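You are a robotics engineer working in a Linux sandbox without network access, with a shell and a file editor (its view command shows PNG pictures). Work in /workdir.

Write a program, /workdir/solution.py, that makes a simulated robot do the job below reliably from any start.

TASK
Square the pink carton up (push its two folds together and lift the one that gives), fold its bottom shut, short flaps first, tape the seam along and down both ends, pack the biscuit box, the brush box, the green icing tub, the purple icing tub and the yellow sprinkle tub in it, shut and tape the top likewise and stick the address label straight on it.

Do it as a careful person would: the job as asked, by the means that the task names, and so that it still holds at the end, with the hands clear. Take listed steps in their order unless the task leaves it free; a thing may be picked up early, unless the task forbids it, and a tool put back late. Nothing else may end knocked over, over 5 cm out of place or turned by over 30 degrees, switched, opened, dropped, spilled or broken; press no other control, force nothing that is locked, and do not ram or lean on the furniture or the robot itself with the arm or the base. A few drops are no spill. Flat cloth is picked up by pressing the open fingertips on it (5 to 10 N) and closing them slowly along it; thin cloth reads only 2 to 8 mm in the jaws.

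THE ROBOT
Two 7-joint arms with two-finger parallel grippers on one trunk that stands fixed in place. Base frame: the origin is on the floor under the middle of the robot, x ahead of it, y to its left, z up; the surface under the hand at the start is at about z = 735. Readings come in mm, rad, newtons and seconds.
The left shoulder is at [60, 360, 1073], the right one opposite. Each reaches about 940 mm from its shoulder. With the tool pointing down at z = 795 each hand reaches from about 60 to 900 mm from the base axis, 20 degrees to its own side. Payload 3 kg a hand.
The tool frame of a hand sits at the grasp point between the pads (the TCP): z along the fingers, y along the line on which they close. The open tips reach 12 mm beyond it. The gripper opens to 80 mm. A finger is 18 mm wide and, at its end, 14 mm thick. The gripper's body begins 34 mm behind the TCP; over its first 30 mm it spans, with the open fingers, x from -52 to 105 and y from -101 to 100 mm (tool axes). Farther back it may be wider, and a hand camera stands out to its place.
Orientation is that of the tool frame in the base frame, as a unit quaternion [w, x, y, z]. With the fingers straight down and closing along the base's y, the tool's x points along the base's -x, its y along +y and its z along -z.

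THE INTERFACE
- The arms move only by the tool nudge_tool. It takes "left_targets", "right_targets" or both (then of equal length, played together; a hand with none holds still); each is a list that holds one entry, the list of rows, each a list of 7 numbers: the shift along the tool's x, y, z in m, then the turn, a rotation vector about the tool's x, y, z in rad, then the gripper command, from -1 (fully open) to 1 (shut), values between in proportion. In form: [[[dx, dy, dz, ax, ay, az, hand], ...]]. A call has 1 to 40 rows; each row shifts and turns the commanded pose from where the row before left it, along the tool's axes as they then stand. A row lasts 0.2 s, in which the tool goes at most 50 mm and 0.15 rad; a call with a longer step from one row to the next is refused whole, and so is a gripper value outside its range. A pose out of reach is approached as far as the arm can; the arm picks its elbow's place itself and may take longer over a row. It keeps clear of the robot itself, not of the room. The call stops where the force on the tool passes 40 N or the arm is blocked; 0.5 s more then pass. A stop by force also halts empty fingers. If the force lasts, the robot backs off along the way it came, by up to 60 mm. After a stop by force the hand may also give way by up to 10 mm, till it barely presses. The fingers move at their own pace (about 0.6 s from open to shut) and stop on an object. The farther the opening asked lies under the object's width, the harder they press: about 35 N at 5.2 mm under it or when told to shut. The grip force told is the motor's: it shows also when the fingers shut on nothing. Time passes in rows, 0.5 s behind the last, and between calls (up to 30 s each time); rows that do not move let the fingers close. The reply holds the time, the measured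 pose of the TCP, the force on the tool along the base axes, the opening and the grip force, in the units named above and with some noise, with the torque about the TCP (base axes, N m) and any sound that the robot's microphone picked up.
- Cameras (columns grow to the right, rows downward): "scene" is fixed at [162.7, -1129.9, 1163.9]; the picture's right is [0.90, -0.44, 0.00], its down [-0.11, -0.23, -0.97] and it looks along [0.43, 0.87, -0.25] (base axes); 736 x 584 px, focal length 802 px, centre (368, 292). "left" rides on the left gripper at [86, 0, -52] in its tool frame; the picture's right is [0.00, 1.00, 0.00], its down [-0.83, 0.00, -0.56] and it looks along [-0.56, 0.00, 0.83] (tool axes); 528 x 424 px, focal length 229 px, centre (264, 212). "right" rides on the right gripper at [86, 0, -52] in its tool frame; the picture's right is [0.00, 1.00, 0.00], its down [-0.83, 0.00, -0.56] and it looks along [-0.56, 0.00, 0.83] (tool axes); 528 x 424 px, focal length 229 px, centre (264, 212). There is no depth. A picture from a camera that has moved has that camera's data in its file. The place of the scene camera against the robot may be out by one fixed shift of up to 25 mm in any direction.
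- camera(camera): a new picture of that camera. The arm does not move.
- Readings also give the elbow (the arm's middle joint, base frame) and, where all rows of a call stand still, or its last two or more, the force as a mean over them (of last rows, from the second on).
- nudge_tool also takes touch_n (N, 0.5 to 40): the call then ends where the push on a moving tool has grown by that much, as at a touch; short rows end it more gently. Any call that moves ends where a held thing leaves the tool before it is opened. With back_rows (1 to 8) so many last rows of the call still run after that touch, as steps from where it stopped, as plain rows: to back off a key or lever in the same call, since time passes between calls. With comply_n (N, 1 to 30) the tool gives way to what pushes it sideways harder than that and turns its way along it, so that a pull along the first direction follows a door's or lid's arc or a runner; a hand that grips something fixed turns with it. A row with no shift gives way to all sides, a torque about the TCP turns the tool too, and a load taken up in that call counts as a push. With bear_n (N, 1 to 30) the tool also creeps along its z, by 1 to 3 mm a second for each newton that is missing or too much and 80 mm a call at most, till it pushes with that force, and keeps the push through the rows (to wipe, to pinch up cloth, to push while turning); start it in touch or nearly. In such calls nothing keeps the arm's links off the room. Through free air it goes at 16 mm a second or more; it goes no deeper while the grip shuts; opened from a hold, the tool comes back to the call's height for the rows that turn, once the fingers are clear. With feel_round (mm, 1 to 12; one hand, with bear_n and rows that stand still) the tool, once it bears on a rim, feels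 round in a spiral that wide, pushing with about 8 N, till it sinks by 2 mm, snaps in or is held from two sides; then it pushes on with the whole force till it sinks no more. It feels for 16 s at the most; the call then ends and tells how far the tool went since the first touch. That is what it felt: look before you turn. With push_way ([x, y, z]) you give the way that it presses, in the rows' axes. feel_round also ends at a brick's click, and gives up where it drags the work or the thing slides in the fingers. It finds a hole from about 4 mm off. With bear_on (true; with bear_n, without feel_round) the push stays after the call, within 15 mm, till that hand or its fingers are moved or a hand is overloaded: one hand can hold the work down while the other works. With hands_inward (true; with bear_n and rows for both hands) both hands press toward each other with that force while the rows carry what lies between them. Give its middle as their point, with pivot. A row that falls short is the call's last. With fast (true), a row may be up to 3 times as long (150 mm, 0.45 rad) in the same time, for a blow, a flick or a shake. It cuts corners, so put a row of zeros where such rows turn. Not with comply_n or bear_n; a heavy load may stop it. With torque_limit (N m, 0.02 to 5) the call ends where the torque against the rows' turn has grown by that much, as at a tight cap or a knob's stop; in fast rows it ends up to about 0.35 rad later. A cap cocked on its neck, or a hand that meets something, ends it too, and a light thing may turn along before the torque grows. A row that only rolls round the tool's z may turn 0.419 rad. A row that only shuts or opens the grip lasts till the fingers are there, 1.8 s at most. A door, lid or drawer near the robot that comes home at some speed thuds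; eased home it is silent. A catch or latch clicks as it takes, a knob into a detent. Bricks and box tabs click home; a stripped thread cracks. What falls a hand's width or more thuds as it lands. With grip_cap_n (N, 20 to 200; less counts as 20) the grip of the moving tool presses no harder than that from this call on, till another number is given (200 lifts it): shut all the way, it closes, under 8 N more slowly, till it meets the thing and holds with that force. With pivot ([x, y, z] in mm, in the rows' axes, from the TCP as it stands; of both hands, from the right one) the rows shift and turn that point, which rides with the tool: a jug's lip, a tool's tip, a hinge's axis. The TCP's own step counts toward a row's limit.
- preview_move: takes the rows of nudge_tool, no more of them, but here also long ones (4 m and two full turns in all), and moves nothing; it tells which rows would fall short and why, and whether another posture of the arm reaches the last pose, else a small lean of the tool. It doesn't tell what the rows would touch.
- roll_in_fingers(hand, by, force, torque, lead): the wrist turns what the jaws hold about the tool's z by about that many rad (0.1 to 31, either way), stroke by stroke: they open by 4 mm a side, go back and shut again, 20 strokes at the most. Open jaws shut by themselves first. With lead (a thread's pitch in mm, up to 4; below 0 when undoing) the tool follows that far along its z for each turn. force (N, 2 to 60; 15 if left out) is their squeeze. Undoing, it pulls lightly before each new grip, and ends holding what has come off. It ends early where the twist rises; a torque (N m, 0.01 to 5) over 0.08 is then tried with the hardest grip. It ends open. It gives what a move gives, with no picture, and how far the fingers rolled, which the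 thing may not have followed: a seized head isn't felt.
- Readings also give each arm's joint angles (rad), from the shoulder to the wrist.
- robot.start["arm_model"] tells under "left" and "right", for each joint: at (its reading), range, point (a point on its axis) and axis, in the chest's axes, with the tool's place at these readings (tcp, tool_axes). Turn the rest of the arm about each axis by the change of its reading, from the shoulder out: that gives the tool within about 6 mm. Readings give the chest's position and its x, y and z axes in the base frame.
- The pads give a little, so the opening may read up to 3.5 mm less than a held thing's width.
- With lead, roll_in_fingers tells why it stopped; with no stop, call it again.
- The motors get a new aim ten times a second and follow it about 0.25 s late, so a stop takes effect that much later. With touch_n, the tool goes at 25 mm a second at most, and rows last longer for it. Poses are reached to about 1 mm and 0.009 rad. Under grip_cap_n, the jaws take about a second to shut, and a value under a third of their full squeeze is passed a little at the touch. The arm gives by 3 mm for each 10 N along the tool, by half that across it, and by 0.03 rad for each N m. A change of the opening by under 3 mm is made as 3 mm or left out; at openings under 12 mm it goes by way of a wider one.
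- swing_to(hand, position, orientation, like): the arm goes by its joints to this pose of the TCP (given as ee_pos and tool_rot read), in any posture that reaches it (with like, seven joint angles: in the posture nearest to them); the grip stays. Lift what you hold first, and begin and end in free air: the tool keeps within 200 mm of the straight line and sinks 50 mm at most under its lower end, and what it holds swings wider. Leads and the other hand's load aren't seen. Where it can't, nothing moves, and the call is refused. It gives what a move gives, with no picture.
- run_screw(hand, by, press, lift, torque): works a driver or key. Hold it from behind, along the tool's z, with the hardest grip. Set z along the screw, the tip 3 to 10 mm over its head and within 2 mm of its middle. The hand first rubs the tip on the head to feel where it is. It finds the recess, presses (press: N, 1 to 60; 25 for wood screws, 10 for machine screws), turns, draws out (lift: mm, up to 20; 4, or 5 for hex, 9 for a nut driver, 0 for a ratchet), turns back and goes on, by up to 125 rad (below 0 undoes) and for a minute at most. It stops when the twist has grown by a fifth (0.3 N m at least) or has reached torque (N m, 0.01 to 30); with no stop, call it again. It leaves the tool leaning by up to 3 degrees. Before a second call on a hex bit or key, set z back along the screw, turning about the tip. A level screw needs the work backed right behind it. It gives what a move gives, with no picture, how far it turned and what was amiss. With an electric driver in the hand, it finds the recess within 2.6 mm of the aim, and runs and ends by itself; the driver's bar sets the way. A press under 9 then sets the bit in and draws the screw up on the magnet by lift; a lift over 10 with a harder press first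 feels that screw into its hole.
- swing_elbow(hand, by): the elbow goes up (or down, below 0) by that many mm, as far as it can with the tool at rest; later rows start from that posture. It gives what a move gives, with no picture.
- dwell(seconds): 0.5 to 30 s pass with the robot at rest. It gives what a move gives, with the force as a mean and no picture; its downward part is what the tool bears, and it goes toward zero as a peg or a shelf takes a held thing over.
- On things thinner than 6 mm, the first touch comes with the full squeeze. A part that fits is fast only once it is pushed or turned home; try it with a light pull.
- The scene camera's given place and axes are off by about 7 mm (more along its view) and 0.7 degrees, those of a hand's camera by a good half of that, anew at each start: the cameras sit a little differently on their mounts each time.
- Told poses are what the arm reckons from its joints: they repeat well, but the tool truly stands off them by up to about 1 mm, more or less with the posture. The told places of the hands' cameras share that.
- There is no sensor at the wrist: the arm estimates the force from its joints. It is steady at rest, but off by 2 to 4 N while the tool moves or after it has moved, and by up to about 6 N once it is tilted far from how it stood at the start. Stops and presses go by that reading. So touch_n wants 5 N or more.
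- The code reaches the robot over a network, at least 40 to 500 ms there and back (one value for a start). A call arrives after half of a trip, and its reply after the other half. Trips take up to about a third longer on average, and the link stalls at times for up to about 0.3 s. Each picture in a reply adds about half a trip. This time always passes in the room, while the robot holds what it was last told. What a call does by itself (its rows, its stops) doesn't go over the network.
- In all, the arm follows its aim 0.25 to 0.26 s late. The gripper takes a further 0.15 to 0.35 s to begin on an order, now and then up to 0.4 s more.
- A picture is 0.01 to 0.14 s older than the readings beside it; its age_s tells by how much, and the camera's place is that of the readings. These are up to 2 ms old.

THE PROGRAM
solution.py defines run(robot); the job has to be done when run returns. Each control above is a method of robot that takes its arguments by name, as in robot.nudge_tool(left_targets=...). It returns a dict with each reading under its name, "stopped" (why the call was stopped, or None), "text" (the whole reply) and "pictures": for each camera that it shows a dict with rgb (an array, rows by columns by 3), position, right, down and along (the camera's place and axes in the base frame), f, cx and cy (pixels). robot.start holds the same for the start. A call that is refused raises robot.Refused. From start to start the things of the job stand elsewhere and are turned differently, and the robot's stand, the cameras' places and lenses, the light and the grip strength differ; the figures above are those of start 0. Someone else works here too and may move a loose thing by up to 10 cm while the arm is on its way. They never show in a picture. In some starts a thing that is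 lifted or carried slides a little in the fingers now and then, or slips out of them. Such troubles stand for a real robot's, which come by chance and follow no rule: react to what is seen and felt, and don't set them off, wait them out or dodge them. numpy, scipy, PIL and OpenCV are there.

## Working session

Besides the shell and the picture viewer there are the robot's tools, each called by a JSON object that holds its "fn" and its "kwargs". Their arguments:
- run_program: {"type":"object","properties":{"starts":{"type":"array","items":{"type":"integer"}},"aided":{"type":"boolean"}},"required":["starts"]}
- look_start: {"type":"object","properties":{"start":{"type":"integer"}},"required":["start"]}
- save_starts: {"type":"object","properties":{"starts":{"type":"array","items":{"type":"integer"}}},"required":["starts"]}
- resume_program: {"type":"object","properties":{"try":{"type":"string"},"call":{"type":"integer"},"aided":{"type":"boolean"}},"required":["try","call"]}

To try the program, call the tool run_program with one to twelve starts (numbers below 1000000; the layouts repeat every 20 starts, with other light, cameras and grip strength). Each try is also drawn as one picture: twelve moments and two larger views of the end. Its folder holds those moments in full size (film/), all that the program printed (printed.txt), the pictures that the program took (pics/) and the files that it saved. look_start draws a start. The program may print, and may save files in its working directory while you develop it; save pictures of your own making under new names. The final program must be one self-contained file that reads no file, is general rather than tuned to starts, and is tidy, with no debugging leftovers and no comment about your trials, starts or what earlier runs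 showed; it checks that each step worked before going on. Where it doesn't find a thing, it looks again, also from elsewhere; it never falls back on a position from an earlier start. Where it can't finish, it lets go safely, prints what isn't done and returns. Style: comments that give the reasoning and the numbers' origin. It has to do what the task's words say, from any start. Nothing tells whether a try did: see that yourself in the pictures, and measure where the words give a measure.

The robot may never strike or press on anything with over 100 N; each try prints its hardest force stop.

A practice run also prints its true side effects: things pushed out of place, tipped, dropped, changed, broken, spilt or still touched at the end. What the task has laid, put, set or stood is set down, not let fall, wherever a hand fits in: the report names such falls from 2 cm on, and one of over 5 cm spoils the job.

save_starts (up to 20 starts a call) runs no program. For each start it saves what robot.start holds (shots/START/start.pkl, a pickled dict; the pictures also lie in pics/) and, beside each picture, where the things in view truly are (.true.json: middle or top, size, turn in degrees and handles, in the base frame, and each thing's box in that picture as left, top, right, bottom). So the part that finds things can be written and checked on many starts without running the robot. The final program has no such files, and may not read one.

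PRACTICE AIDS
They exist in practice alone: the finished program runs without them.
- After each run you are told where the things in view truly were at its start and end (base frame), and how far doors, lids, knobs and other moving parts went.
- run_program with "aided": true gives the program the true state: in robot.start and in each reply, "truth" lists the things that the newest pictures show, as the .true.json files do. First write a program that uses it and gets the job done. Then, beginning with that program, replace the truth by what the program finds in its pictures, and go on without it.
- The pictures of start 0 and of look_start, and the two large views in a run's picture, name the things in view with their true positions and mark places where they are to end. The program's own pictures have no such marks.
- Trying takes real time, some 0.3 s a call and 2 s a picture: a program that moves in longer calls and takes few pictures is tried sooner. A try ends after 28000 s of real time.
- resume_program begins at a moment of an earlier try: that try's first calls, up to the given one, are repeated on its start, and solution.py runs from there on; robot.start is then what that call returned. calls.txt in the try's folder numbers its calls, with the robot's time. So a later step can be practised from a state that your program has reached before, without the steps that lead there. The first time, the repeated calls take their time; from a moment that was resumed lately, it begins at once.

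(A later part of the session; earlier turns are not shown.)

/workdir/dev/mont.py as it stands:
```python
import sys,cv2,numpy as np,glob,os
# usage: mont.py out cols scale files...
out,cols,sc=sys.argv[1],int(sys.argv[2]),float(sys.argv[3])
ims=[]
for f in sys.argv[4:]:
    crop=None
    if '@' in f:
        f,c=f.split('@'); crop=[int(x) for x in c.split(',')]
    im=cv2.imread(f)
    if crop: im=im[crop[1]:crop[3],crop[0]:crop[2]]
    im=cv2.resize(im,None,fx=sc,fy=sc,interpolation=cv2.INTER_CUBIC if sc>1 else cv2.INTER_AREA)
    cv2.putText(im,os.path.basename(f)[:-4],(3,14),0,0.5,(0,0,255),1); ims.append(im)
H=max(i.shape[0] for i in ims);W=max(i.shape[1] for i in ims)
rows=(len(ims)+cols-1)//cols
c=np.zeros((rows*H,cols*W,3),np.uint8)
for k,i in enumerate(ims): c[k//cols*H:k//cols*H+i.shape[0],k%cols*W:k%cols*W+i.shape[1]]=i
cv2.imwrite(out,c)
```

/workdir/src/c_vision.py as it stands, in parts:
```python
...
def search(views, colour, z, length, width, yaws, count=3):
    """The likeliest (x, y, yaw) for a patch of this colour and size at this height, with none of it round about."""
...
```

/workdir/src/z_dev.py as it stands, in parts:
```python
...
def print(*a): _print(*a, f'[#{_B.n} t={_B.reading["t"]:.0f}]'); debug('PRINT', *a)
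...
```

```bash
cd /workdir; cut -c1-230 runs/086_start311/log.txt | head -110
```

```text
===== finding the things 0 0.0 cpu 1
#1 2s travel<ready L[ 480  300 1140] F[ 0  0 -1] w80.1
#2 4s travel<ready R[ 480 -300 1140] F[ 0  1 -1] w80.1
   #5 carton [662. 122. -99.   5.] 0.50/252 err [ 3.1 -1.8 -1.   2.6] true [] 
#6 7s travel<ready L[ 614  134 1040] F[-1 -1  0] w80.1
#7 9s travel<ready R[ 614 -245 1040] F[-1 -1  0] w80.1
#10 13s travel<ready L[ 724  134 1010] F[-1  0 -1] w80.1
#11 17s travel<ready R[ 723 -246 1010] F[0 0 0] w80.1
   mounts {'scene': array([  0.7,  17.7, -18.2,  -0.2,  -0.8,   0.1]), 'left': array([ 2.7,  0.1,  3.1,  0.4, -0. ,  0. ]), 'right': array([ 0.3,  2.4,  5.4,  0. , -0. , -0.5])} 0.96/1149
   #13 find green icing tub [ 802. -211.    1.] 0.72/174 0.73/176 err [ 0.7 -0.9  0. ] 
   #13 find purple icing tub [529. 243.   0.] 0.72/100 0.71/98 err [-1.5  0.7 -0. ] 
   #13 find yellow sprinkle tub [502. 334.   0.] 0.82/81 err [-0.6  0.8  0. ] 
   #13 find biscuit box [846.  70. -22.] 0.90/169 err [-1.  -0.2  0.2] 
   #13 find brush box [798. -85.  75.] 0.77/207 err [-0.5 -0.2  0.1] 
   #13 find tape gun [ 545. -418.    6.] 0.83/452 err [-1.5 -3.5  0.3] 
   #13 find label [695. 290.  -7.] 0.97/186 err [-0.1 -0.5 -0. ] 
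===== squaring the carton up 13 17.1 cpu 4
#14 22s travel<ready R[633 -54 954] F[ 0 -1  0] w80.1
#15 24s drag<make_room R[634 -56 774] F[-1 -1  1] w80.1
#16 25s drag<make_room R[633 -57 760] F[ 0 -1  2] w80.1
   >> stopped in row 6 (right hand): the force on the tool changed by as much as was asked; the commanded pose now lies on the row's line, as far along as the tool got
#17 28s drag<make_room R[616 -55 760] F[4 1 6] w80.1
#18 30s drag<make_room R[613 -55 953] F[ 1 -1  0] w80.1
#19 32s travel<ready L[ 480  300 1140] F[ 0 -1 -1] w80.1
#20 34s travel<ready R[ 480 -300 1141] F[1 1 1] w80.1
   #23 carton [635. 126. -94.   2.] 0.96/500 err [ 0.5  0.3 -0.3  0.1] true [] 
   #26 carton [635. 126. -94.   2.] 0.95/498 err [ 0.6  0.4 -0.3  0.1] true [] 
#27 39s travel<ready R[622 -53 954] F[-2 -1  1] w80.1
#28 40s drag<make_room R[621 -54 774] F[0 0 1] w80.1
#29 42s drag<make_room R[621 -54 760] F[0 0 1] w80.1
   >> stopped in row 6 (right hand): the force on the tool changed by as much as was asked; the commanded pose now lies on the row's line, as far along as the tool got
#30 44s drag<make_room R[603 -52 760] F[2 0 7] w80.1
#31 46s drag<make_room R[601 -54 954] F[-1  0  0] w80.1
#32 49s travel<ready R[ 480 -300 1140] F[ 0  0 -1] w80.1
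   #35 carton [605. 127. -90.   2.] 0.95/502 err [-0.3  0.1 -0.   0.3] true [] 
#36 53s travel<ready R[605 -54 953] F[ 0 -2  2] w80.1
#37 55s drag<make_room R[604 -52 774] F[-1 -2  0] w80.1
#38 57s drag<make_room R[604 -53 760] F[ 0 -1  2] w80.1
   >> stopped in row 6 (right hand): the force on the tool changed by as much as was asked; the commanded pose now lies on the row's line, as far along as the tool got
#39 59s drag<make_room R[604 -52 760] F[0 0 6] w80.1
#40 61s drag<make_room R[605 -52 953] F[ 1  0 -3] w80.1
#41 63s travel<ready R[ 480 -300 1140] F[0 0 0] w80.1
   #44 carton [601. 127. -89.   2.] 0.95/509 err [-1.2 -0.5  0.3  0.3] true [] 
   #47 carton [601. 128. -89.   2.] 0.94/508 err [-1.3 -0.   0.3  0.3] true [] 
#48 66s jaws<open_tube L[ 480  300 1140] F[-1  0 -1] w50.1
#49 67s jaws<open_tube R[ 480 -300 1140] F[0 0 1] w80.1
#50 70s travel<ready L[601 147 920] F[ 0 -1  0] w50.1
#51 72s travel<ready R[ 609 -201  932] F[0 0 2] w80.1
   #54 carton [602. 126. -89.   2.] 0.92/516 err [ 0.2 -1.7  0.1  0.1] true [] 
#55 74s open_tube<square_up L[601 147 799] F[ 0 -1 -1] w50.1 R[ 608 -204  810] F[ 1 -1  1] w80.1
   #58 carton [602. 127. -89.   3.] 0.81/320 err [-0.1 -0.9  0.2  1. ] true [] 
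#59 78s open_tube<square_up L[600 148 750] F[ 0 -1  0] w50.1 R[ 608 -202  762] F[0 0 1] w80.1
#60 86s open_tube<square_up L[602  90 750] F[ 1 -2 -1] w50.1 R[ 607 -132  898] F[ 0 -1  0] w80.1
#61 88s open_tube<square_up L[602  98 750] F[ 0 -1  0] w50.1 R[ 606 -112  898] F[1 0 1] w80.1
#62 91s open_tube<square_up L[601 157 950] F[ 0 -1 -1] w50.1 R[ 606 -114  898] F[1 0 1] w80.1
#63 96s open_tube<square_up L[601 157 950] F[ 0 -1  0] w50.1 R[604 -18 861] F[ 0 -2  2] w80.1
#64 101s dwell<open_tube
#65 105s open_tube<square_up L[601 157 950] F[ 0 -2  0] w50.1 R[ 607 -122  902] F[0 0 0] w80.1
#66 107s open_tube<square_up L[601 157 950] F[ 0 -1 -1] w50.1 R[ 607 -132  994] F[0 0 0] w80.1
   #69 carton [604.  56. -89.   3.] 0.14/78 0.16/80 0.15/75 0.86/490 err [-0.5 -2.1  0.1  0.6] true [] 
PRINT While squaring the carton up: the carton does not stay square.
#70 111s travel<ready L[ 480  300 1140] F[ 0 -2  0] w50.1
#71 113s travel<ready R[ 481 -299 1139] F[1 0 1] w80.1
   #74 carton [603.  57. -89.   2.] 0.92/458 err [-1.3 -1.1  0.2  0.2] true [] 
   #74 find green icing tub [ 801. -210.    1.] 0.74/90 0.75/92 err [ 0.1 -0.3  0. ] 
   #74 find purple icing tub [530. 241.   1.] 0.68/50 0.69/51 0.72/53 err [ 0.4 -0.5 -0. ] 
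   #74 find yellow sprinkle tub [503. 334.   1.] 0.85/60 err [0.1 0.8 0. ] 
   #74 find biscuit box [846.  67. -22.] 0.99/71 err [-0.6 -2.6 -0. ] 
   #74 find brush box [798. -87.  75.] 0.90/74 err [-0.6 -1.6  0.4] 
   #74 find tape gun [ 546. -418.    6.] 0.92/239 err [-1.4 -4.2  0.4] 
   #74 find label [694. 291.  -8.] 0.95/60 err [-1.2  0.4 -0.7] 
#75 117s travel<ready R[ 607 -122  953] F[ 0 -1  1] w80.1
#76 120s drag<make_room R[ 606 -123  774] F[0 0 1] w80.1
#77 122s drag<make_room R[ 606 -124  760] F[ 0 -1  0] w80.1
   >> stopped in row 7 (right hand): the force on the tool changed by as much as was asked; the commanded pose now lies on the row's line, as far along as the tool got
#78 124s drag<make_room R[ 608 -122  759] F[ 1 -1  9] w80.1
#79 125s drag<make_room R[ 606 -123  952] F[ 0  0 -1] w80.1
#80 127s travel<ready R[ 480 -300 1140] F[2 0 1] w80.1
   #83 carton [609.  58. -91.   2.] 0.90/453 err [-1.1 -0.9  0.2  0.2] true [] 
   #86 carton [608.  58. -91.   2.] 0.92/454 err [-1.3 -0.7  0.3  0. ] true [] 
#87 131s travel<ready R[ 606 -122  954] F[ 2 -1  2] w80.1
#88 133s drag<make_room R[ 606 -121  773] F[-1  0  0] w80.1
#89 134s drag<make_room R[ 606 -121  760] F[ 1 -2  2] w80.1
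   >> stopped in row 6 (right hand): the force on the tool changed by as much as was asked; the commanded pose now lies on the row's line, as far along as the tool got
#90 137s drag<make_room R[ 608 -121  760] F[ 2 -2  7] w80.1
#91 138s drag<make_room R[ 605 -123  953] F[1 0 1] w80.1
#92 141s travel<ready R[ 481 -299 1140] F[ 0 -2 -1] w80.1
   #95 carton [615.  58. -93.   2.] 0.91/451 err [-0.1 -0.4 -0.3  0.2] true [] 
   #98 carton [615.  58. -93.   2.] 0.90/447 err [-0.1 -0.4 -0.3  0.1] true [] 
#99 143s jaws<open_tube L[ 480  300 1140] F[ 0 -1  0] w50.1
#100 144s jaws<open_tube R[ 481 -299 1140] F[ 0 -2 -1] w80.1
#101 147s travel<ready L[616  78 920] F[ 1 -1 -1] w50.1
#102 149s travel<ready R[ 597 -271  931] F[ 0 -1  1] w80.1
   #105 carton [616.  58. -93.   2.] 0.87/476 err [ 0.6 -1.  -0.4  0.1] true [] 
#106 151s open_tube<square_up L[617  78 800] F[ 0 -1  0] w50.1 R[ 596 -271  811] F[2 0 2] w80.1
   #109 carton [616.  58. -93.   3.] 0.77/312 err [ 0.2 -0.5 -0.2  0.9] true [] 
#110 155s open_tube<square_up L[617  79 749] F[ 0 -1 -1] w50.1 R[ 597 -270  762] F[0 0 2] w80.1
#111 164s open_tube<square_up L[613  22 750] F[ 0 -1 -1] w50.1 R[ 601 -199  898] F[ 2 -1  0] w80.1
#112 166s open_tube<square_up L[615  31 750] F[-1 -1 -1] w50.1 R[ 603 -180  898] F[2 0 0] w80.1
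#113 169s open_tube<square_up L[618  88 950] F[ 0  0 -1] w50.1 R[ 602 -182  898] F[2 0 1] w80.1
#114 174s open_tube<square_up L[618  88 950] F[ 0  0 -1] w50.1 R[608 -87 860] F[1 0 2] w80.1
#115 179s dwell<open_tube
#116 183s open_tube<square_up L[618  88 950] F[ 0  0 -2] w50.1 R[ 602 -190  902] F[1 2 0] w80.1
#117 185s open_tube<square_up L[618  88 950] F[ 0  0 -2] w50.1 R[ 601 -200  994] F[ 0  0 -1] w80.1
   #120 carton [609. -12. -91.   3.] 0.14/73 0.17/90 0.15/79 0.87/531 err [-0.4 -1.3  0.1  0.9] true [] 
PRINT While squaring the carton up: the carton does not stay square.
PRINT Not done: squaring the carton up.
#121 188s travel<ready L[ 480  300 1140] F[ 0 -1 -2] w50.1
#122 190s travel<ready R[ 479 -301 1140] F[ 2  1 -1] w80.1
```

View /tmp/m.png

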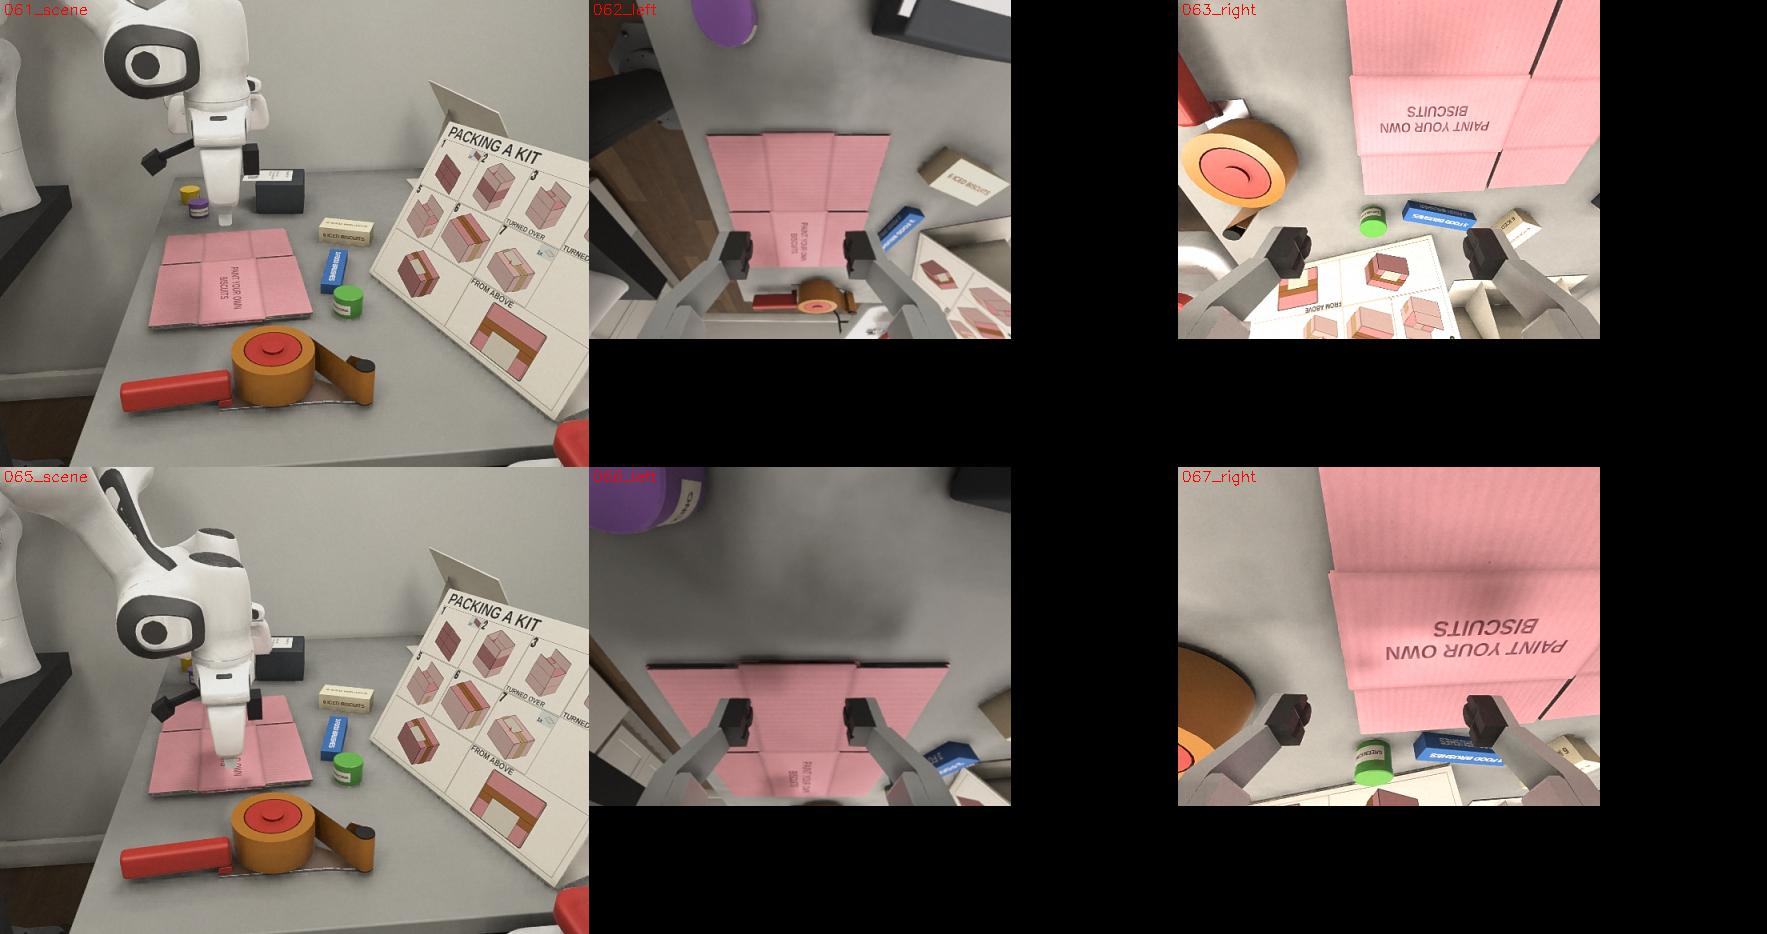

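```bash
cd /workdir; cat > /tmp/sq.py <<'E'
import glob,re
for d in sorted(glob.glob('runs/0[6-8]*_start*')):
    try: L=open(d+'/log.txt').read().split('\n')
    except: continue
    sec=[];on=False
    for l in L:
        if l.startswith('====='): on='squaring' in l
        if on: sec.append(l)
    out=[];last=None
    for i,l in enumerate(sec):
        if ' carton [' in l: last=l
        m=re.search(r'open_tube<square_up L\[ *(-?\d+) +(-?\d+) +(\d+)\].*R\[ *(-?\d+) +(-?\d+) +(\d+)\]',l)
        if m and int(m[3])<756 and int(m[6])<775:
            e=re.search(r'err \[(.*?)\]',last or '')
            nxt=re.findall(r'F\[(.*?)\]',sec[i+1])
            out.append(f"Rz{m[6]} err[{e[1] if e else ''}]")
        if l.startswith('PRINT'): out.append('<<'+l[36:80]+'>>')
    if out: print(d[5:],*out)
E
python3 /tmp/sq.py | cut -c1-200 | tail -90; cat src/c_things.py | head -50
```

```text
073_start1 Rz760 err[ 1.8 -1.3 -0.4  0.2]
073_start3 Rz760 err[ 0.1 -0.3 -0.   0. ]
074_start1 Rz761 err[ 1.3 -1.2 -0.3  0.2]
074_start11 <<the carton does not stay square.>> Rz761 err[ 0.6  0.1 -0.3  0.3]
074_start15 Rz761 err[ 2.4  0.2 -0.4  0.2]
074_start18 Rz760 err[ 0.6  0.1 -0.2  0. ]
074_start19 Rz760 err[-1.6 -1.2  0.2  0.2]
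074_start2 Rz760 err[1.4 0.9 0.2 0. ]
074_start3 Rz761 err[ 0.9 -0.4 -0.5  0.1]
074_start5 Rz762 err[-2.  -0.5 -0.4  0.7]
074_start6 Rz761 err[-0.8  1.3  0.3  0.2]
074_start9 Rz760 err[-0.1  0.2  0.2  0. ]
075_start100 Rz761 err[-0.6  1.5  0.3  0. ]
075_start104 Rz763 err[-1.5  0.1  0.4  0.9] <<the carton does not stay square.>> Rz762 err[-1.1 -0.3  0.3  0.8]
075_start107 Rz761 err[0.5 0.4 0.  0.1]
075_start108 Rz762 err[-0.2 -0.5 -0.3  0.3]
075_start110 Rz760 err[-0.6  0.   0.4  0. ]
075_start111 Rz760 err[ 0.6 -0.2  0.5  0.3]
075_start112 Rz761 err[ 1.7 -1.  -0.5  0.3]
075_start113 Rz761 err[0.9 2.3 0.2 0. ]
075_start114 Rz761 err[-0.6  0.1  0.1  0. ]
075_start116 Rz760 err[0.3 0.8 0.  0.1]
075_start117 Rz760 err[-1.3  0.8  0.4  0. ]
077_start118 Rz760 err[-1.7 -0.7  0.5  0.2]
077_start119 Rz760 err[ 1.8  0.3 -0.3  0. ]
077_start120 Rz761 err[-0.4  0.8  0.2  0. ]
077_start121 Rz762 err[ 1.6 -1.  -0.2  0.4]
077_start122 Rz760 err[-0.5  0.2  0.2  0. ]
077_start123 Rz762 err[-0.3 -1.8  0.1  0.3]
077_start124 Rz761 err[-1.1 -0.3  0.4  0.1]
077_start125 Rz760 err[-2.   0.8  0.1  0.1]
077_start126 Rz762 err[-0.5 -0.1  0.1  0.4]
077_start127 Rz760 err[ 1.   0.2 -0.1  0. ]
077_start128 Rz762 err[ 0.6 -1.  -0.4  0.4]
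077_start129 Rz760 err[0.2 1.1 0.2 0.3]
078_start130 Rz760 err[2.2 0.8 0.3 0. ]
078_start131 Rz761 err[-0.1  1.5 -0.   0.1] <<stopped in row 27 (left hand): the force on >> Rz760 err[-0.9  0.9  0.4  0. ]
078_start132 Rz760 err[ 0.3 -1.5 -0.4  0. ]
078_start133 Rz760 err[0.2 0.1 0.1 0. ]
078_start134 Rz765 err[-0.5 -0.8  0.   1.7] <<the carton does not stay square.>> Rz764 err[-0.5 -1.8  0.2  1.3] <<the carton does not stay square.>> Rz760 err[-1.8 -2.6  0.5  0. ]
078_start135 Rz760 err[ 4.  -0.3 -0.3  0. ]
078_start137 Rz760 err[ 1.8  1.4 -0.1  0. ]
078_start138 Rz760 err[ 0.6 -0.6 -0.2  0. ]
078_start139 Rz761 err[ 0.5 -0.1 -0.   0.1]
078_start141 Rz762 err[-1.3 -0.6 -0.2  0.4]
078_start146 Rz762 err[ 0.1 -0.9 -0.   0.3]
084_start140 Rz760 err[-0.   0.7  0.2  0. ]
084_start142 Rz760 err[-1.6  0.4  0.2  0. ]
084_start143 Rz760 err[0.2 0.3 0.4 0. ]
084_start144 Rz761 err[-1.2  0.3  0.6  0. ]
084_start147 Rz760 err[-0.1  1.  -0.2  0. ]
084_start151 Rz761 err[-0.7  0.8 -0.   0.2]
084_start152 Rz760 err[ 1.9 -0.5 -0.3  0. ]
084_start153 Rz761 err[1.3 1.8 0.5 0. ]
084_start154 Rz762 err[ 0.8 -0.   0.2  0.7]
084_start155 Rz761 err[ 1.2 -1.2 -0.   0. ]
084_start156 Rz760 err[ 1.3 -1.4 -0.1  0. ]
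084_start166 Rz761 err[ 0.8  0.1 -0.1  0.2]
086_start311 Rz762 err[-0.1 -0.9  0.2  1. ] <<the carton does not stay square.>> Rz762 err[ 0.2 -0.5 -0.2  0.9] <<the carton does not stay square.>> <<up.>>

# ---------------------------------------------------------------- the things' shapes

TABLE = 735                      # height of the work top
LENGTH, WIDTH, WALL = 210, 150, 101      # the carton between its creases
FLAP, CARD = 75, 3
END = LENGTH / 2 + CARD          # from the carton's middle to the outside of an end wall
SIDES = ('left', 'right', 'far', 'near')   # the standing carton's flaps, as the robot sees them
# Length, width, height and colour of the goods, in the order of packing.
GOODS = {'green icing tub': (48, 48, 36, 'green'), 'purple icing tub': (48, 48, 36, 'purple'),
         'yellow sprinkle tub': (48, 48, 36, 'yellow'), 'biscuit box': (105, 52, 34, 'cream'),
         'brush box': (140, 34, 20, 'blue')}
LABEL_LENGTH, LABEL_WIDTH, FEEDER_TOP = 114, 76, TABLE + 75
TIP = 12.4                       # a fingertip's reach beyond the TCP; it is 18 wide


class Tube:
    """The carton lying on its front wall, flat or opened to the angle `theta`.

    `fold` is the middle of its left fold, `u` points to the right one and `v` toward the top flaps.
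    """

    def __init__(self, x, y, yaw, theta):
        self.fold, self.yaw, self.theta = vec(x, y, TABLE), yaw, theta
        self.u = vec(cosd(yaw), sind(yaw), 0)
        self.v = np.cross(Z, self.u)

    def numbers(self):
        return vec(*self.fold[:2], self.yaw, self.theta)

    def blocks(self):
        reach = LENGTH + WIDTH * cosd(self.theta)
        return [(*(self.fold + reach / 2 * self.u)[:2], self.yaw, max(reach, LENGTH) / 2 + CARD, WALL / 2 + FLAP,
                 TABLE + 2 * CARD + WIDTH * sind(self.theta), 0)]


class Box:
    """The standing carton.

    `rim` is the middle between the upper long creases, `s` points along the seam to the left and `f`
    across it, away from the robot. `skew` is how far the end walls are turned from square, and `flaps`
    tells how far each upper flap is folded in (0 upright, 90 shut), by the way it lies from the middle.
    """

    def __init__(self, x, y, yaw, upright, skew=0.0, flaps=(0, 0, 0, 0)):
        self.upright, self.skew, self.flaps = upright, skew, dict(zip(SIDES, flaps))
        self.rim = vec(x, y, TABLE + WALL + (CARD if upright else FLAP + 0.5))
        self.yaw = wrap(yaw - 90, 180) + 90
        self.s = vec(cosd(self.yaw), sind(self.yaw), 0)
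        self.f = np.cross(self.s, Z)
```

```bash
cd /workdir; awk '/===== squaring/,/===== standing/' runs/078_start131/log.txt | cut -c1-260 | tail -52 | head -36; sed -n 14,50p runs/085_start308/calls.txt | tr '\n' ';'; ls runs/085_start308/pics | grep scene.png | head -8 | tr '\n' ' '
```

```text
#30 50s drag<make_room R[600 -56 759] F[4 0 6] w79.9
#31 52s drag<make_room R[598 -57 952] F[2 0 1] w79.9
#32 54s ready<rest R[ 480 -300 1140] F[2 0 0] w79.9
   #35 carton [595. 123. -88.   2.] 0.95/507 err [ 0.3  0.7 -0.2  0.2] true [] 
#36 57s jaws<open_tube L[ 480  300 1140] F[-2  1 -1] w49.9
#37 58s jaws<open_tube R[ 480 -300 1140] F[3 0 0] w79.9
#38 61s ready<open_tube L[595 142 919] F[-2  2  1] w49.9
#39 63s ready<open_tube R[ 605 -207  931] F[ 0 -1  1] w79.9
   #42 carton [596. 123. -88.   2.] 0.85/487 err [ 1.6  1.3 -0.3  0. ] true [] 
#43 66s open_tube<square_up L[596 143 799] F[-3  2  1] w49.9 R[ 606 -206  811] F[ 1  1 -1] w79.9
   #46 carton [594. 123. -88.   2.] 0.75/327 0.75/327 0.75/327 0.75/327 err [-0.1  1.5 -0.   0.1] true [] 
#47 71s open_tube<square_up L[594 143 750] F[-2  1  1] w49.9 R[ 606 -206  761] F[ 1  1 -1] w79.9
#48 77s open_tube<square_up L[597 101 749] F[-2  2  2] w49.9 R[ 609 -206  871] F[ 1 -1  1] w79.9
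   >> stopped in row 27 (left hand): the force on the tool passed its limit at 44 N (the readings are from after the stop); the commanded pose is now the measured one
PRINT While squaring the carton up: stopped in row 27 (left hand): the force on the tool passed its limit at 44 N (the readings are from after the stop); the commanded pose is now the measured one.
#49 78s lift<withdraw R[ 609 -206  933] F[ 2 -2  1] w79.9
#50 82s lift<withdraw L[598 102 944] F[0 3 0] w49.9
#51 84s ready<rest L[ 480  300 1140] F[0 1 0] w49.9
#52 86s ready<rest R[ 480 -300 1140] F[1 0 1] w79.9
   #55 carton [597.  91. -88.   2.] 0.26/113 0.25/114 0.95/492 err [-0.1  0.3 -0.3  0.2] true [] 
   #55 find green icing tub [ 800. -210.   -0.] 0.73/89 0.74/90 0.73/88 0.74/90 err [-0.5  0.3  0. ] 
   #55 find purple icing tub [530. 243.  -0.] 0.61/50 0.61/50 0.60/49 err [-0.2  1.  -0. ] 
   #55 find yellow sprinkle tub [503. 335.   0.] 0.86/64 err [0.3 2.  0. ] 
   #55 find biscuit box [845.  68. -21.] 0.96/71 err [-2.4 -2.3  1.3] 
   #55 find brush box [798. -85.  75.] 0.94/76 err [-0.7 -0.4  0.2] 
   #55 find tape gun [ 546. -413.    6.] 0.89/226 err [-0.8  0.8 -0.2] 
   #55 find label [694. 292.  -8.] 0.88/56 err [-1.2  1.3 -0.6] 
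#56 92s ready<make_room R[602 -88 954] F[ 0  0 -1] w79.9
#57 94s drag<make_room R[602 -89 773] F[1 1 0] w79.9
#58 96s drag<make_room R[603 -89 759] F[1 0 1] w79.9
   >> stopped in row 6 (right hand): the force on the tool changed by as much as was asked; the commanded pose now lies on the row's line, as far along as the tool got
#59 98s drag<make_room R[603 -88 759] F[ 2 -2  6] w79.9
#60 99s drag<make_room R[602 -89 953] F[ 1  0 -1] w79.9
#61 102s ready<rest R[ 480 -300 1140] F[-1  0 -1] w79.9
   #64 carton [610.  92. -93.   2.] 0.94/491 err [-0.4  0.1  0.3  0.2] true [] 
#65 104s jaws<open_tube L[ 480  300 1140] F[2 1 0] w49.9
14 22.7 s nudge_tool;15 23.7 s nudge_tool;16 27.2 s swing_to;17 29.5 s swing_to;18 29.9 s camera;19 30.3 s camera;20 30.7 s camera;21 32.6 s nudge_tool;22 32.9 s camera;23 33.3 s camera;24 33.7 s camera;25 37.0 s nudge_tool;26 42.7 s nudge_tool;27 44.5 s nudge_tool;28 47.9 s nudge_tool;29 50.0 s swing_to;30 52.0 s swing_to;31 52.3 s camera;32 52.8 s camera;33 53.2 s camera;34 55.1 s nudge_tool;35 56.1 s nudge_tool;36 58.4 s swing_to;37 60.4 s swing_to;38 60.8 s camera;39 61.2 s camera;40 61.6 s camera;41 63.6 s nudge_tool;42 63.9 s camera;43 64.4 s camera;44 64.8 s camera;45 68.1 s nudge_tool;46 76.8 s nudge_tool;47 79.0 s nudge_tool;48 82.0 s nudge_tool;49 87.2 s nudge_tool;50 92.0 s dwell;000_scene.png 003_scene.png 022_scene.png 026_scene.png 037_scene.png 045_scene.png 049_scene.png 064_scene.png 
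```

View /workdir/runs/085_start303/film.png

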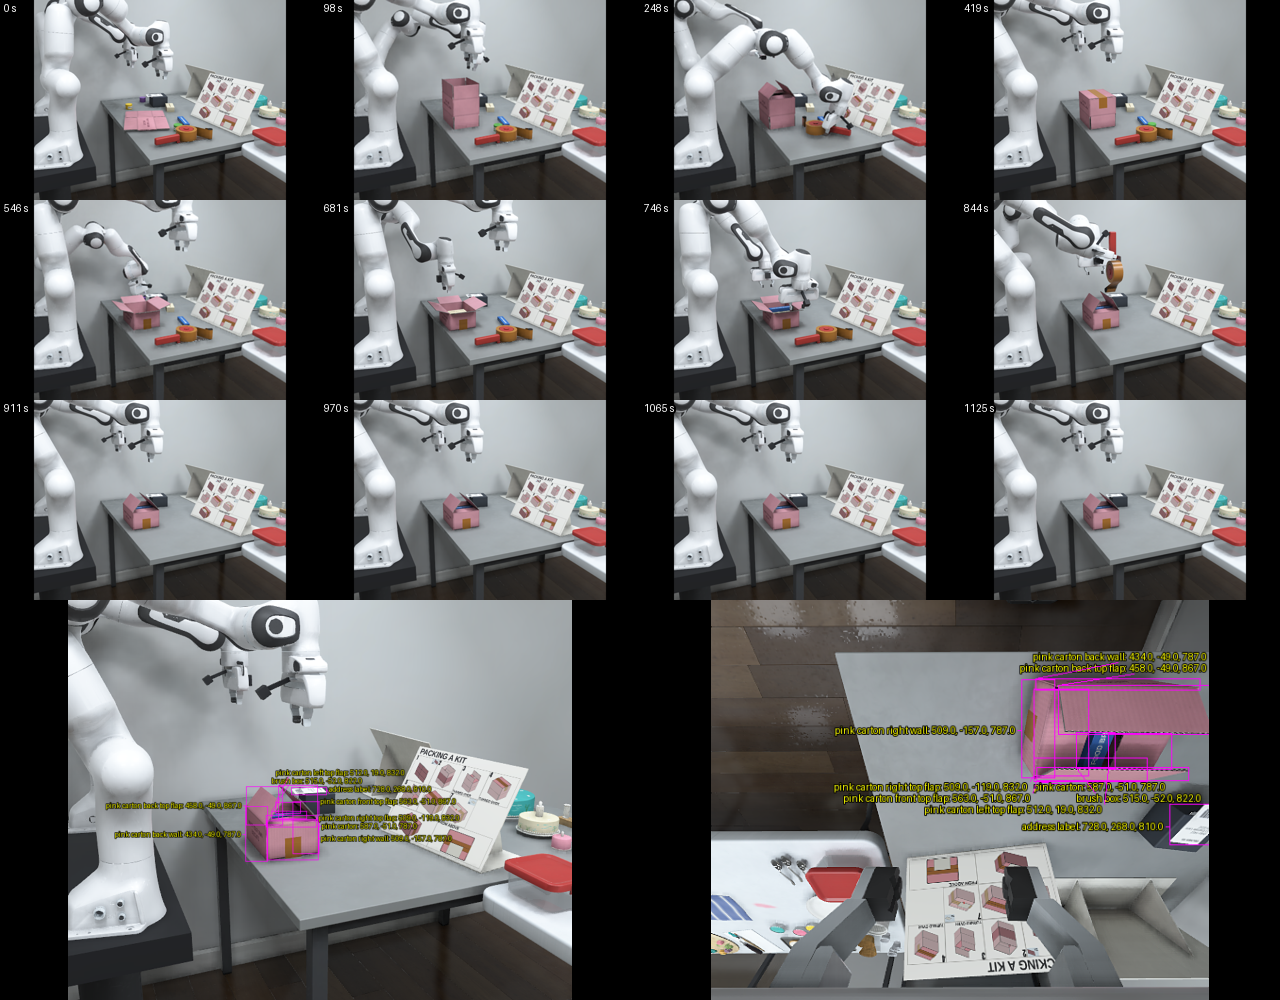

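```bash
cd /workdir; cat src/h_tape.py
```

```text
# ---------------------------------------------------------------- taping
# The gun's axes: origin in the middle of the handle, x toward the roller, y toward the blade's side.

GUN_GRIP, GUN_ROLLER, HANDLE_WIDTH = vec(55, 0, 0), vec(235.7, -30.1, 0), 22
GUN_TO_TOOL = rot(Y, -17) @ DOWN       # held near the roll, to spare the grip; the lean keeps the hand's body off it
GUN_BALLS = np.array([[*((vec(x, y, 0) - GUN_GRIP) @ GUN_TO_TOOL), r]
                      for x, y, r in ((-45, 0, 22), (-5, 0, 22), (133, 27, 58), (215, -15, 40))])
NEAR, TOP, FAR = 4, 10, 76             # how far the handle leads on the right end wall, the top and the left end wall


def gun_way(place):
    axes = rot(Z, place[2])
    pose = vec(*place[:2], TABLE + 29) + axes @ GUN_GRIP, axes @ GUN_TO_TOOL
    return [shifted(pose, Z * rise) for rise in (250, 120, 55, 0)]


def take_gun(b):
    b.ready({'right': gun_way(b.places['tape gun'])}, 50)
    way = close_in(b, 'right', 'tape gun', lambda place: gun_way(place)[1:])
    b.move('right', way[1], shifted(way[2], 30 * Z), step=15)
    if b.move('right', way[2], step=5, still=2, touch_n=10):
        raise Trouble('the fingers meet something beside the handle')
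    b.take('right', 'tape gun', HANDLE_WIDTH, GUN_BALLS)
    if b.gun_place is None:
        b.gun_place = b.places['tape gun']
    b.shift('right', 20 * Z, step=4)
    b.shift('right', 230 * Z, step=25)


def gun_slide(b):
    """How far the gun has slid between the pads, as `slid` takes it."""
    b.check_hold('right')
    _, place, grip = b.held['right']
    views, (p, R) = look(b, 'scene', 'left', loads=False), b.pose('right')

    def shape(slide, eye):
        q, Q = slid(grip, slide)
        return {colour: [(solid - q) @ Q @ R.T + p for solid in solids] for colour, solids in gun_shape(place, eye).items()}

    # Mostly it turns a little; but while it hangs down it may also drop a good way before the pads catch it again.
    back = -GUN_TO_TOOL[0, ::2]
    for guesses in ([vec(0, 0, turn) for turn in (0, 8, -8)], [vec(*(by * back), 0) for by in (25, 50, 75, 100)]):
        if (slide := best_fit(views, shape, guesses, vec(5, 3, 5), 0.2)) is not None:
            return slide
    return np.zeros(3)


def put_gun_back(b):
    place = b.gun_place
    b.park('left')
    b.ready({'right': gun_way(place)})
    slide = gun_slide(b)
    way = [slid(pose, slide) for pose in gun_way(place)]
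    b.move('right', way[1], shifted(way[3], 30 * Z), step=20)
    b.move('right', shifted(way[3], 2 * Z), step=3, still=2, touch_n=12)
    b.let_go('right', 50)
    note(b, 'tape gun', place)
    b.gun_place = None
    b.move('right', way[1], step=10)
    b.move('right', way[0])


def tidy_gun(b):
    """Fetches a gun that has been dropped back to its place, unless it has landed about there."""
    if b.gun_place is not None:
        here, there = (gun_way(place)[-1] for place in (b.places['tape gun'], b.gun_place))
        if steps_between(here, there, 25, 0.2) > 1:
            take_gun(b)
            put_gun_back(b)


def rolling(box, along, up, lean, pry=0):
    """The hand's pose with the roller's middle at this place from the top's middle; the handle leads by `lean`.

    With `pry` the hand is turned on by that much about its grip. The gun then twists in the jaws, which makes a
    soft spring: a straight push of the stiff arm would shove the light carton away.
    """
    x, y = -box.s * sind(lean) - Z * cosd(lean), Z * sind(lean) - box.s * cosd(lean)
    axes = np.column_stack([x, y, np.cross(x, y)])
    return box.top + box.s * along + Z * up + axes @ (GUN_GRIP - GUN_ROLLER), axes @ rot(Z, -pry) @ GUN_TO_TOOL


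def taping_balls(box):
    """The hand and the gun where they come lowest, at the left end wall."""
    way = [rolling(box, *place) for place in ((115, -50, FAR), (117, -48, 55), (160, -48, 45))]
    return np.vstack([hand_balls(way, HANDLE_WIDTH), *(np.c_[p + GUN_BALLS[:, :3] @ R.T, GUN_BALLS[:, 3]] for p, R in way)])


class Strip:
    """One strip of tape: up the right end wall, along the seam and down the left end wall.

    The roller's radius is 13 mm, so it touches the top at up = 13 and the end walls at along = 121.
    Tape is heard to rip off the roll once it sticks, and to snap when the blade cuts it.
    """

    COURSE = ((-170, 130, 0), (-150, -50, NEAR), (-118, -50, NEAR, 6), (-118, -10, NEAR, 16), (-118, 20, NEAR),
              (-95, 20, TOP), (10, 13, TOP), (100, 13, TOP), (98, 15, FAR), (125, 0, FAR), (115, -50, FAR),
              (117, -48, 36), (160, -48, 45), (160, 45, 35))           # in the rough, for choosing postures
    CLEAR = (-190, 130, 0)                                             # from here the arm can swing freely

    def __init__(self, b):
        self.b, self.slide, self.place = b, np.zeros(3), vec(*self.COURSE[0], 0)

    def course(self, start=0, stop=None):
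        return [slid(rolling(self.b.box, *place), self.slide) for place in self.COURSE[start:stop]]

    def go(self, *places, **how):
        """Moves through the places (along, up, lean, pry), turning about the roller on the way."""
        self.b.check_hold('right')
        way = []
        for place in places:
            place, last = np.r_[place, 0][:4], self.place
            n = int(np.abs(place - last)[2:].max() / 4) + 1
            way += [slid(rolling(self.b.box, *(last + (place - last) * k / n)), self.slide) for k in range(1, n + 1)]
            self.place = place
        self.b.move('right', *way, **how)

    def press(self, along, up, most):
        """Presses the roller on in steps of 1.5 mm till the tape takes, or till the push has grown by 14 N."""
        self.b.heard.clear()
        before = self.b.get('right', 'contact_force')
        for _ in range(int(most / 1.5)):
            self.go(self.place + 1.5 * vec(along, up, 0, 0), step=1.5, still=2)
            if self.b.heard['rip'] or np.linalg.norm(self.b.get('right', 'contact_force') - before) > 14:
                break

    def hold_flaps(self):
        """The left fingers straddle the seam and press both flaps down, with some 10 N, then lean out of the gun's way.

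        Steep flaps stand as far apart as the fingers. So the hand comes down rolled and off the middle, to get
        the near finger behind its flap first, and then swerves to do the same for the far one.
        """
        def way_for(box):
            off = max(51 - FLAP * sind(min(box.flaps['far'], box.flaps['near']) - 2), 0)
            return [tip_pose(box.top + 82 * box.s + across * box.f + up * Z, rot(box.s, roll) @ leaning(box.s, lean), 1)
                    for across, up, roll, lean in ((0, 173, 0, 10), (-off, 100, -18, 10), (-off, 66, -18, 10),
                                                   (off, 55, -18, 10), (off / 2, 38, 0, 10), (0, 23, 0, 10),
                                                   (0, -5, 0, 10), (0, -7, 0, 30), (0, -7, 0, 58))]

        b = self.b
        b.ready({'left': way_for(b.box) + way_for(b.box)[-1:] * 6, 'right': self.course(0, 1) * 9 + self.course(1, 7)},
                80, stay=('right',))
        box = see_carton(b, 'scene', 'left')
        way = way_for(box)
        b.move('left', way[1])
        b.move('left', *way[2:7], step=5, turn=0.08, still=2)
        b.move('left', *way[7:], turn=0.08)
        # A flap that is missed still stands, and shows from the side against the hand; or it has pushed the carton off.
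        box.flaps.update(far=90, near=90)
        views, above = look(b, 'scene', 'left'), box.top + grid(np.arange(10, 81, 10), (-45, 45), 35) @ rot(Z, box.yaw).T
        # The card's saturation is 0.3; the white hand takes on up to half of that from it.
        standing = sample(views[0].mask('pink') * views[0].hsv[..., 1], views[0].project(above)[0]).mean(1).max() > 0.22
        if standing or find_carton(b, views) and np.linalg.norm(b.box.rim - box.rim) > 15:
            b.box.flaps.update(far=40, near=40)
            b.move('left', *way[7:5:-1], way[1], step=10, turn=0.08)
            raise Trouble('a flap has slipped past the fingers')
        b.box = box                                        # the look from above was the finer one
        b.jaws('left', 56)

    def up_right_wall(self):
        self.go((-170, 130, 0), (-150, -50, NEAR), step=20)
        self.slide = gun_slide(self.b)
        self.go((-150, -50, NEAR), (-126, -50, NEAR), step=5, still=3)
        for pry in (1, 2, 3, 4, 6):
            self.go((-121, -50, NEAR, pry), step=3, turn=0.03, still=2)
        for up, pry in ((-40, 7), (-30, 8), (-20, 8.5), (-10, 9)):
            self.go((-121, up, NEAR, pry), step=3, still=2)
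        self.go((-123, -10, NEAR), (-126, -8, NEAR), (-124, 20, NEAR), step=4, turn=0.08, still=3)

    def along_seam(self):
        b = self.b
        find_carton(b, look(b, 'scene', 'left'))           # the roller may have pushed it along
        self.go((-96, 20, TOP), step=4, turn=0.08, still=3)
        self.press(0, -1, 21)
        level = self.place[1] - 1
        for along in (-70, -40, 10):
            self.go((along, level, TOP), step=5, still=3)
        b.shift('left', 30 * Z + 20 * b.box.s, step=5)     # by now the tape holds the flaps down
        b.shift('left', 100 * Z + 150 * b.box.s + 100 * X, step=30)
        b.park('left')
        for along in (50, 100):
            self.go((along, level, TOP), step=5, still=3)
        self.go((100, 22, TOP), (98, 24, FAR), step=14, still=3)

    def bear(self):
        """The left hand bears on the far flap, so that the roller has something to press against. Returns its way off."""
        b, box = self.b, self.b.box
        lean = np.interp(box.rim[0], (500, 570), (20, 7))              # far out, the arm cannot lean the hand so much
        bearing = tip_pose(box.top + 62 * box.f - 10 * box.s - 10 * Z, leaning(rot(Z, 20) @ box.f, lean), 1)
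        way = [shifted(bearing, 110 * Z + 40 * box.f), shifted(bearing, 25 * Z), bearing]
        try:
            b.ready({'left': way + [bearing] * 4 + way[:1],
                     'right': self.course(8, 9) * 3 + self.course(9, 13) + self.course(12, 13)}, 80, stay=('right',))
        except Trouble:                                    # a strip half laid is better ended without that help
            return []
        b.move('left', way[1], step=15)
        b.move('left', bearing, step=3, still=2)
        return way[:1]

    def down_left_wall(self):
        b = self.b
        find_carton(b, look(b, 'scene', 'left'))
        way_off = self.bear()
        find_carton(b, look(b, 'scene', 'left'))
        self.go((120, 22, FAR), (130, 6, FAR), (130, -7, FAR), step=3, still=3)
        self.press(-1, 0, 24)
        wall = self.place[0]
        for up in (-18, -28, -38, -48):
            self.go((self.place[0] - 0.5, up, FAR), step=3, still=3)
        self.cut(wall - 3)
        self.go((135, -48, 45), (160, -48, 45), step=8, still=3)
        b.move('left', *way_off, step=15)
        b.park('left')
        self.go((160, 45, 35), (100, 80, 25), self.CLEAR, step=20)

    def cut(self, along):
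        """Rocks the gun back about its roller till the blade meets the tape."""
        self.b.heard.clear()
        for lean in (70, 60, 50, 45, 42, 39, 36, 33, 30, 27, 24):
            self.go((along, -48, lean), step=8, still=3)
            if self.b.heard['snap']:
                break

    def lay(self):
        b = self.b
        b.park('left')
        b.ready({'right': self.course()}, alone=True)
        try:
            self.hold_flaps()
            self.up_right_wall()
            self.along_seam()
            self.down_left_wall()
        except Trouble:
            b.withdraw()
            if b.held:
                b.park('left')
                b.move('right', rolling(b.box, *self.CLEAR), step=20)
            raise


def taped(b):
    """Whether tape is seen all along the seam and down both end walls. Glare may hide it from one of the cameras."""
    b.home()
    views = look(b)
    if not find_carton(b, views):
        raise Trouble('the carton is not seen')
    box, (scene, left, right) = b.box, views
    seam, down = box.top + np.arange(-100, 101, 5)[:, None] * box.s, box.top - np.arange(12, 40, 3)[:, None] * Z
    return all(max(view.share('orange', points)[1] for view in facing) > 0.7 for points, facing in
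               ((seam, views), (down - END * box.s, (scene, right)), (down + END * box.s, (left,))))


def seal(b):
    if b.held:
        put_gun_back(b)
        survey(b)
    if b.box.flaps['far'] > 85:
        if taped(b):
            return tidy_gun(b)
        b.box.flaps.update(far=60, near=60)                # without tape they may have come up again
        see_carton(b)
    shut(b)
    take_gun(b)
    Strip(b).lay()
    put_gun_back(b)
    if not taped(b):
        raise Trouble('the tape does not run along the seam and down both ends')
```

```bash
cd /workdir; for d in runs/0[6-8]*_start*; do [ -f $d/log.txt ] && grep -B5 "PRINT.*gun has slipped" $d/log.txt | grep -v "^--" | cut -c1-200 | sed "s|^|${d#runs/} |" | grep -v "carton\|find" ; done | head -40; awk '$2>835 && $2<900' runs/085_start303/calls.txt | tr '\n' ';'; ls runs/085_start303/pics | grep png | awk -F_ '$1>560 && $1<720' | tr '\n' ' '
```

```text
075_start110 PRINT While taping the bottom: stopped (right hand): the held thing left the tool; the commanded pose is now the measured one.
075_start110    ready score 0.1
075_start110 #118 218s ready<rest L[ 580  420 1200] F[0 1 1] w79.6
075_start110 #119 221s ready<put_gun_back R[ 552 -390 1014] F[0 0 0] w0.0
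075_start110 #120 223s jaws<let_go R[ 552 -390 1014] F[0 0 0] w49.9
075_start110 PRINT While taping the bottom: the tape gun has slipped out of the hand.
077_start127 #182 335s ready<rest L[ 580  420 1200] F[ 1  0 -1] w80.0
077_start127 #183 342s down_left_wall<lay R[ 490 -275 1222] F[ 0  1 -6] w22.0
077_start127 #184 348s ready<put_gun_back R[ 496 -398 1014] F[ 1 -1 -5] w22.0
077_start127    #186 held tape gun [ 2.7 -2.5 -0.4] 0.48/43 0.48/43 0.48/43 true [-2.1  0.4  1.9]
077_start127    >> the tape gun has slipped out of the hand
077_start127 PRINT While taping the bottom: the tape gun has slipped out of the hand.
078_start138 #425 831s take_gun<seal R[ 529 -393  795] F[ 0 -1  0] w49.9
078_start138 #426 834s take_gun<seal R[ 529 -394  764] F[1 0 1] w49.9
078_start138 #427 836s jaws<take R[ 529 -394  764] F[1 0 1] w22.0
078_start138 #428 838s take_gun<seal R[ 529 -394  785] F[ 0  0 -4] w22.0
078_start138    >> the tape gun has slipped out of the hand
078_start138 PRINT While taping the top: the tape gun has slipped out of the hand.
519 835.3 s swing_to;520 841.0 s swing_to;521 844.0 s swing_to;522 844.1 s camera;523 844.2 s camera;524 845.5 s nudge_tool;525 852.0 s nudge_tool;526 855.0 s nudge_tool;527 855.0 s camera;528 855.1 s camera;529 857.4 s nudge_tool;530 860.0 s nudge_tool;531 861.5 s nudge_tool;532 862.3 s nudge_tool;533 866.5 s swing_to;534 870.8 s swing_to;535 870.9 s camera;536 871.0 s camera;537 871.1 s camera;538 875.4 s swing_to;539 877.6 s swing_to;540 877.6 s camera;541 877.7 s camera;542 884.0 s swing_to;543 887.2 s swing_to;544 887.3 s camera;545 887.4 s camera;546 892.5 s swing_to;547 894.3 s swing_to;548 894.3 s camera;549 894.4 s camera;565_scene.png 566_left.png 567_right.png 570_left.png 571_right.png 574_left.png 575_right.png 578_left.png 579_right.png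 582_left.png 583_right.png 586_scene.png 587_left.png 588_right.png 589_scene.png 590_left.png 591_right.png 595_right.png 598_scene.png 599_left.png 600_right.png 603_left.png 604_right.png 607_left.png 608_right.png 611_left.png 612_right.png 615_left.png 616_right.png 619_scene.png 620_left.png 621_right.png 622_scene.png 623_left.png 624_right.png 627_right.png 630_scene.png 631_left.png 632_right.png 635_left.png 636_right.png 639_left.png 640_right.png 643_left.png 644_right.png 647_left.png 648_right.png 651_scene.png 652_left.png 653_right.png 654_scene.png 655_left.png 656_right.png 659_right.png 662_scene.png 663_left.png 664_right.png 667_left.png 668_right.png 671_left.png 672_right.png 675_left.png 676_right.png 679_left.png 680_right.png 683_scene.png 684_left.png 685_right.png 686_scene.png 687_left.png 688_right.png 691_right.png 694_scene.png 695_left.png 696_right.png 699_left.png 700_right.png 703_left.png 704_right.png 707_left.png 708_right.png 711_left.png 712_right.png 715_scene.png 716_left.png 717_right.png 718_scene.png 719_left.png 
```

```bash
cd /workdir; cat > /tmp/find_slip.py <<'E'
import sys,glob,json,re
# scene pictures with their times
for d in sys.argv[1:]:
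    calls=[l.split() for l in open(d+'/calls.txt')]
    print(d, len(calls))
    # after a slip: nudge(s) then swing swing camera camera camera
    print(' '.join(f"{c[0]}:{c[3][0]}" for c in calls if 780<float(c[1])<960)[:1500])
E
cat runs/085_start300/pics/003_scene.json | head -c 600; echo; python3 - <<'E'
import glob,json,cv2,numpy as np
for s in (300,303,305):
    fs=sorted(glob.glob(f'/workdir/runs/085_start{s}/pics/*_scene.png'))
    print(s,' '.join(f.split('/')[-1][:3] for f in fs))
E
```

```text
{"position": [122.0, -723.7, 1091.5], "right": [0.7573, -0.653, 0.0], "down": [-0.1723, -0.1998, -0.9646], "along": [0.6299, 0.7305, -0.2638], "f": 681.6, "cx": 368.0, "cy": 292.0, "age_s": 0.115}
300 000 003 022 026 041 049 059 068 075 082 088 101 116 135 140 144 158 178 184 209 218 224 233 239 246 252 259 277 302 326 350 375 388 393 404 415 430 447 452 456 469 488 494 519 528 531 549 585
303 000 003 021 025 039 046 055 065 072 079 085 098 113 133 139 147 174 179 183 197 217 223 250 259 265 274 280 287 293 300 317 342 368 387 404 427 439 445 451 457 473 485 491 496 502 508 513 524 535 552 557 565 586 589 598 619 622 630 651 654 662 683 686 694 715 718
305 000 003 026 034 038 053 061 071 081 088 095 100 113 127 154 159 163 177 197 203 226 235 241 250 256 263 269 276 294 320 345 370 395 408 413 424 435 452 457 461 474 493 499 520 523 539 548 566 602
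```

```bash
cd /workdir/runs; python3 ../dev/mont.py /tmp/m.png 4 0.55 085_start300/pics/{456,469,488,494}_scene.png 085_start303/pics/{139,147,557,565}_scene.png 085_start305/pics/{461,474,493,499}_scene.png
```

```text
(no output)
```

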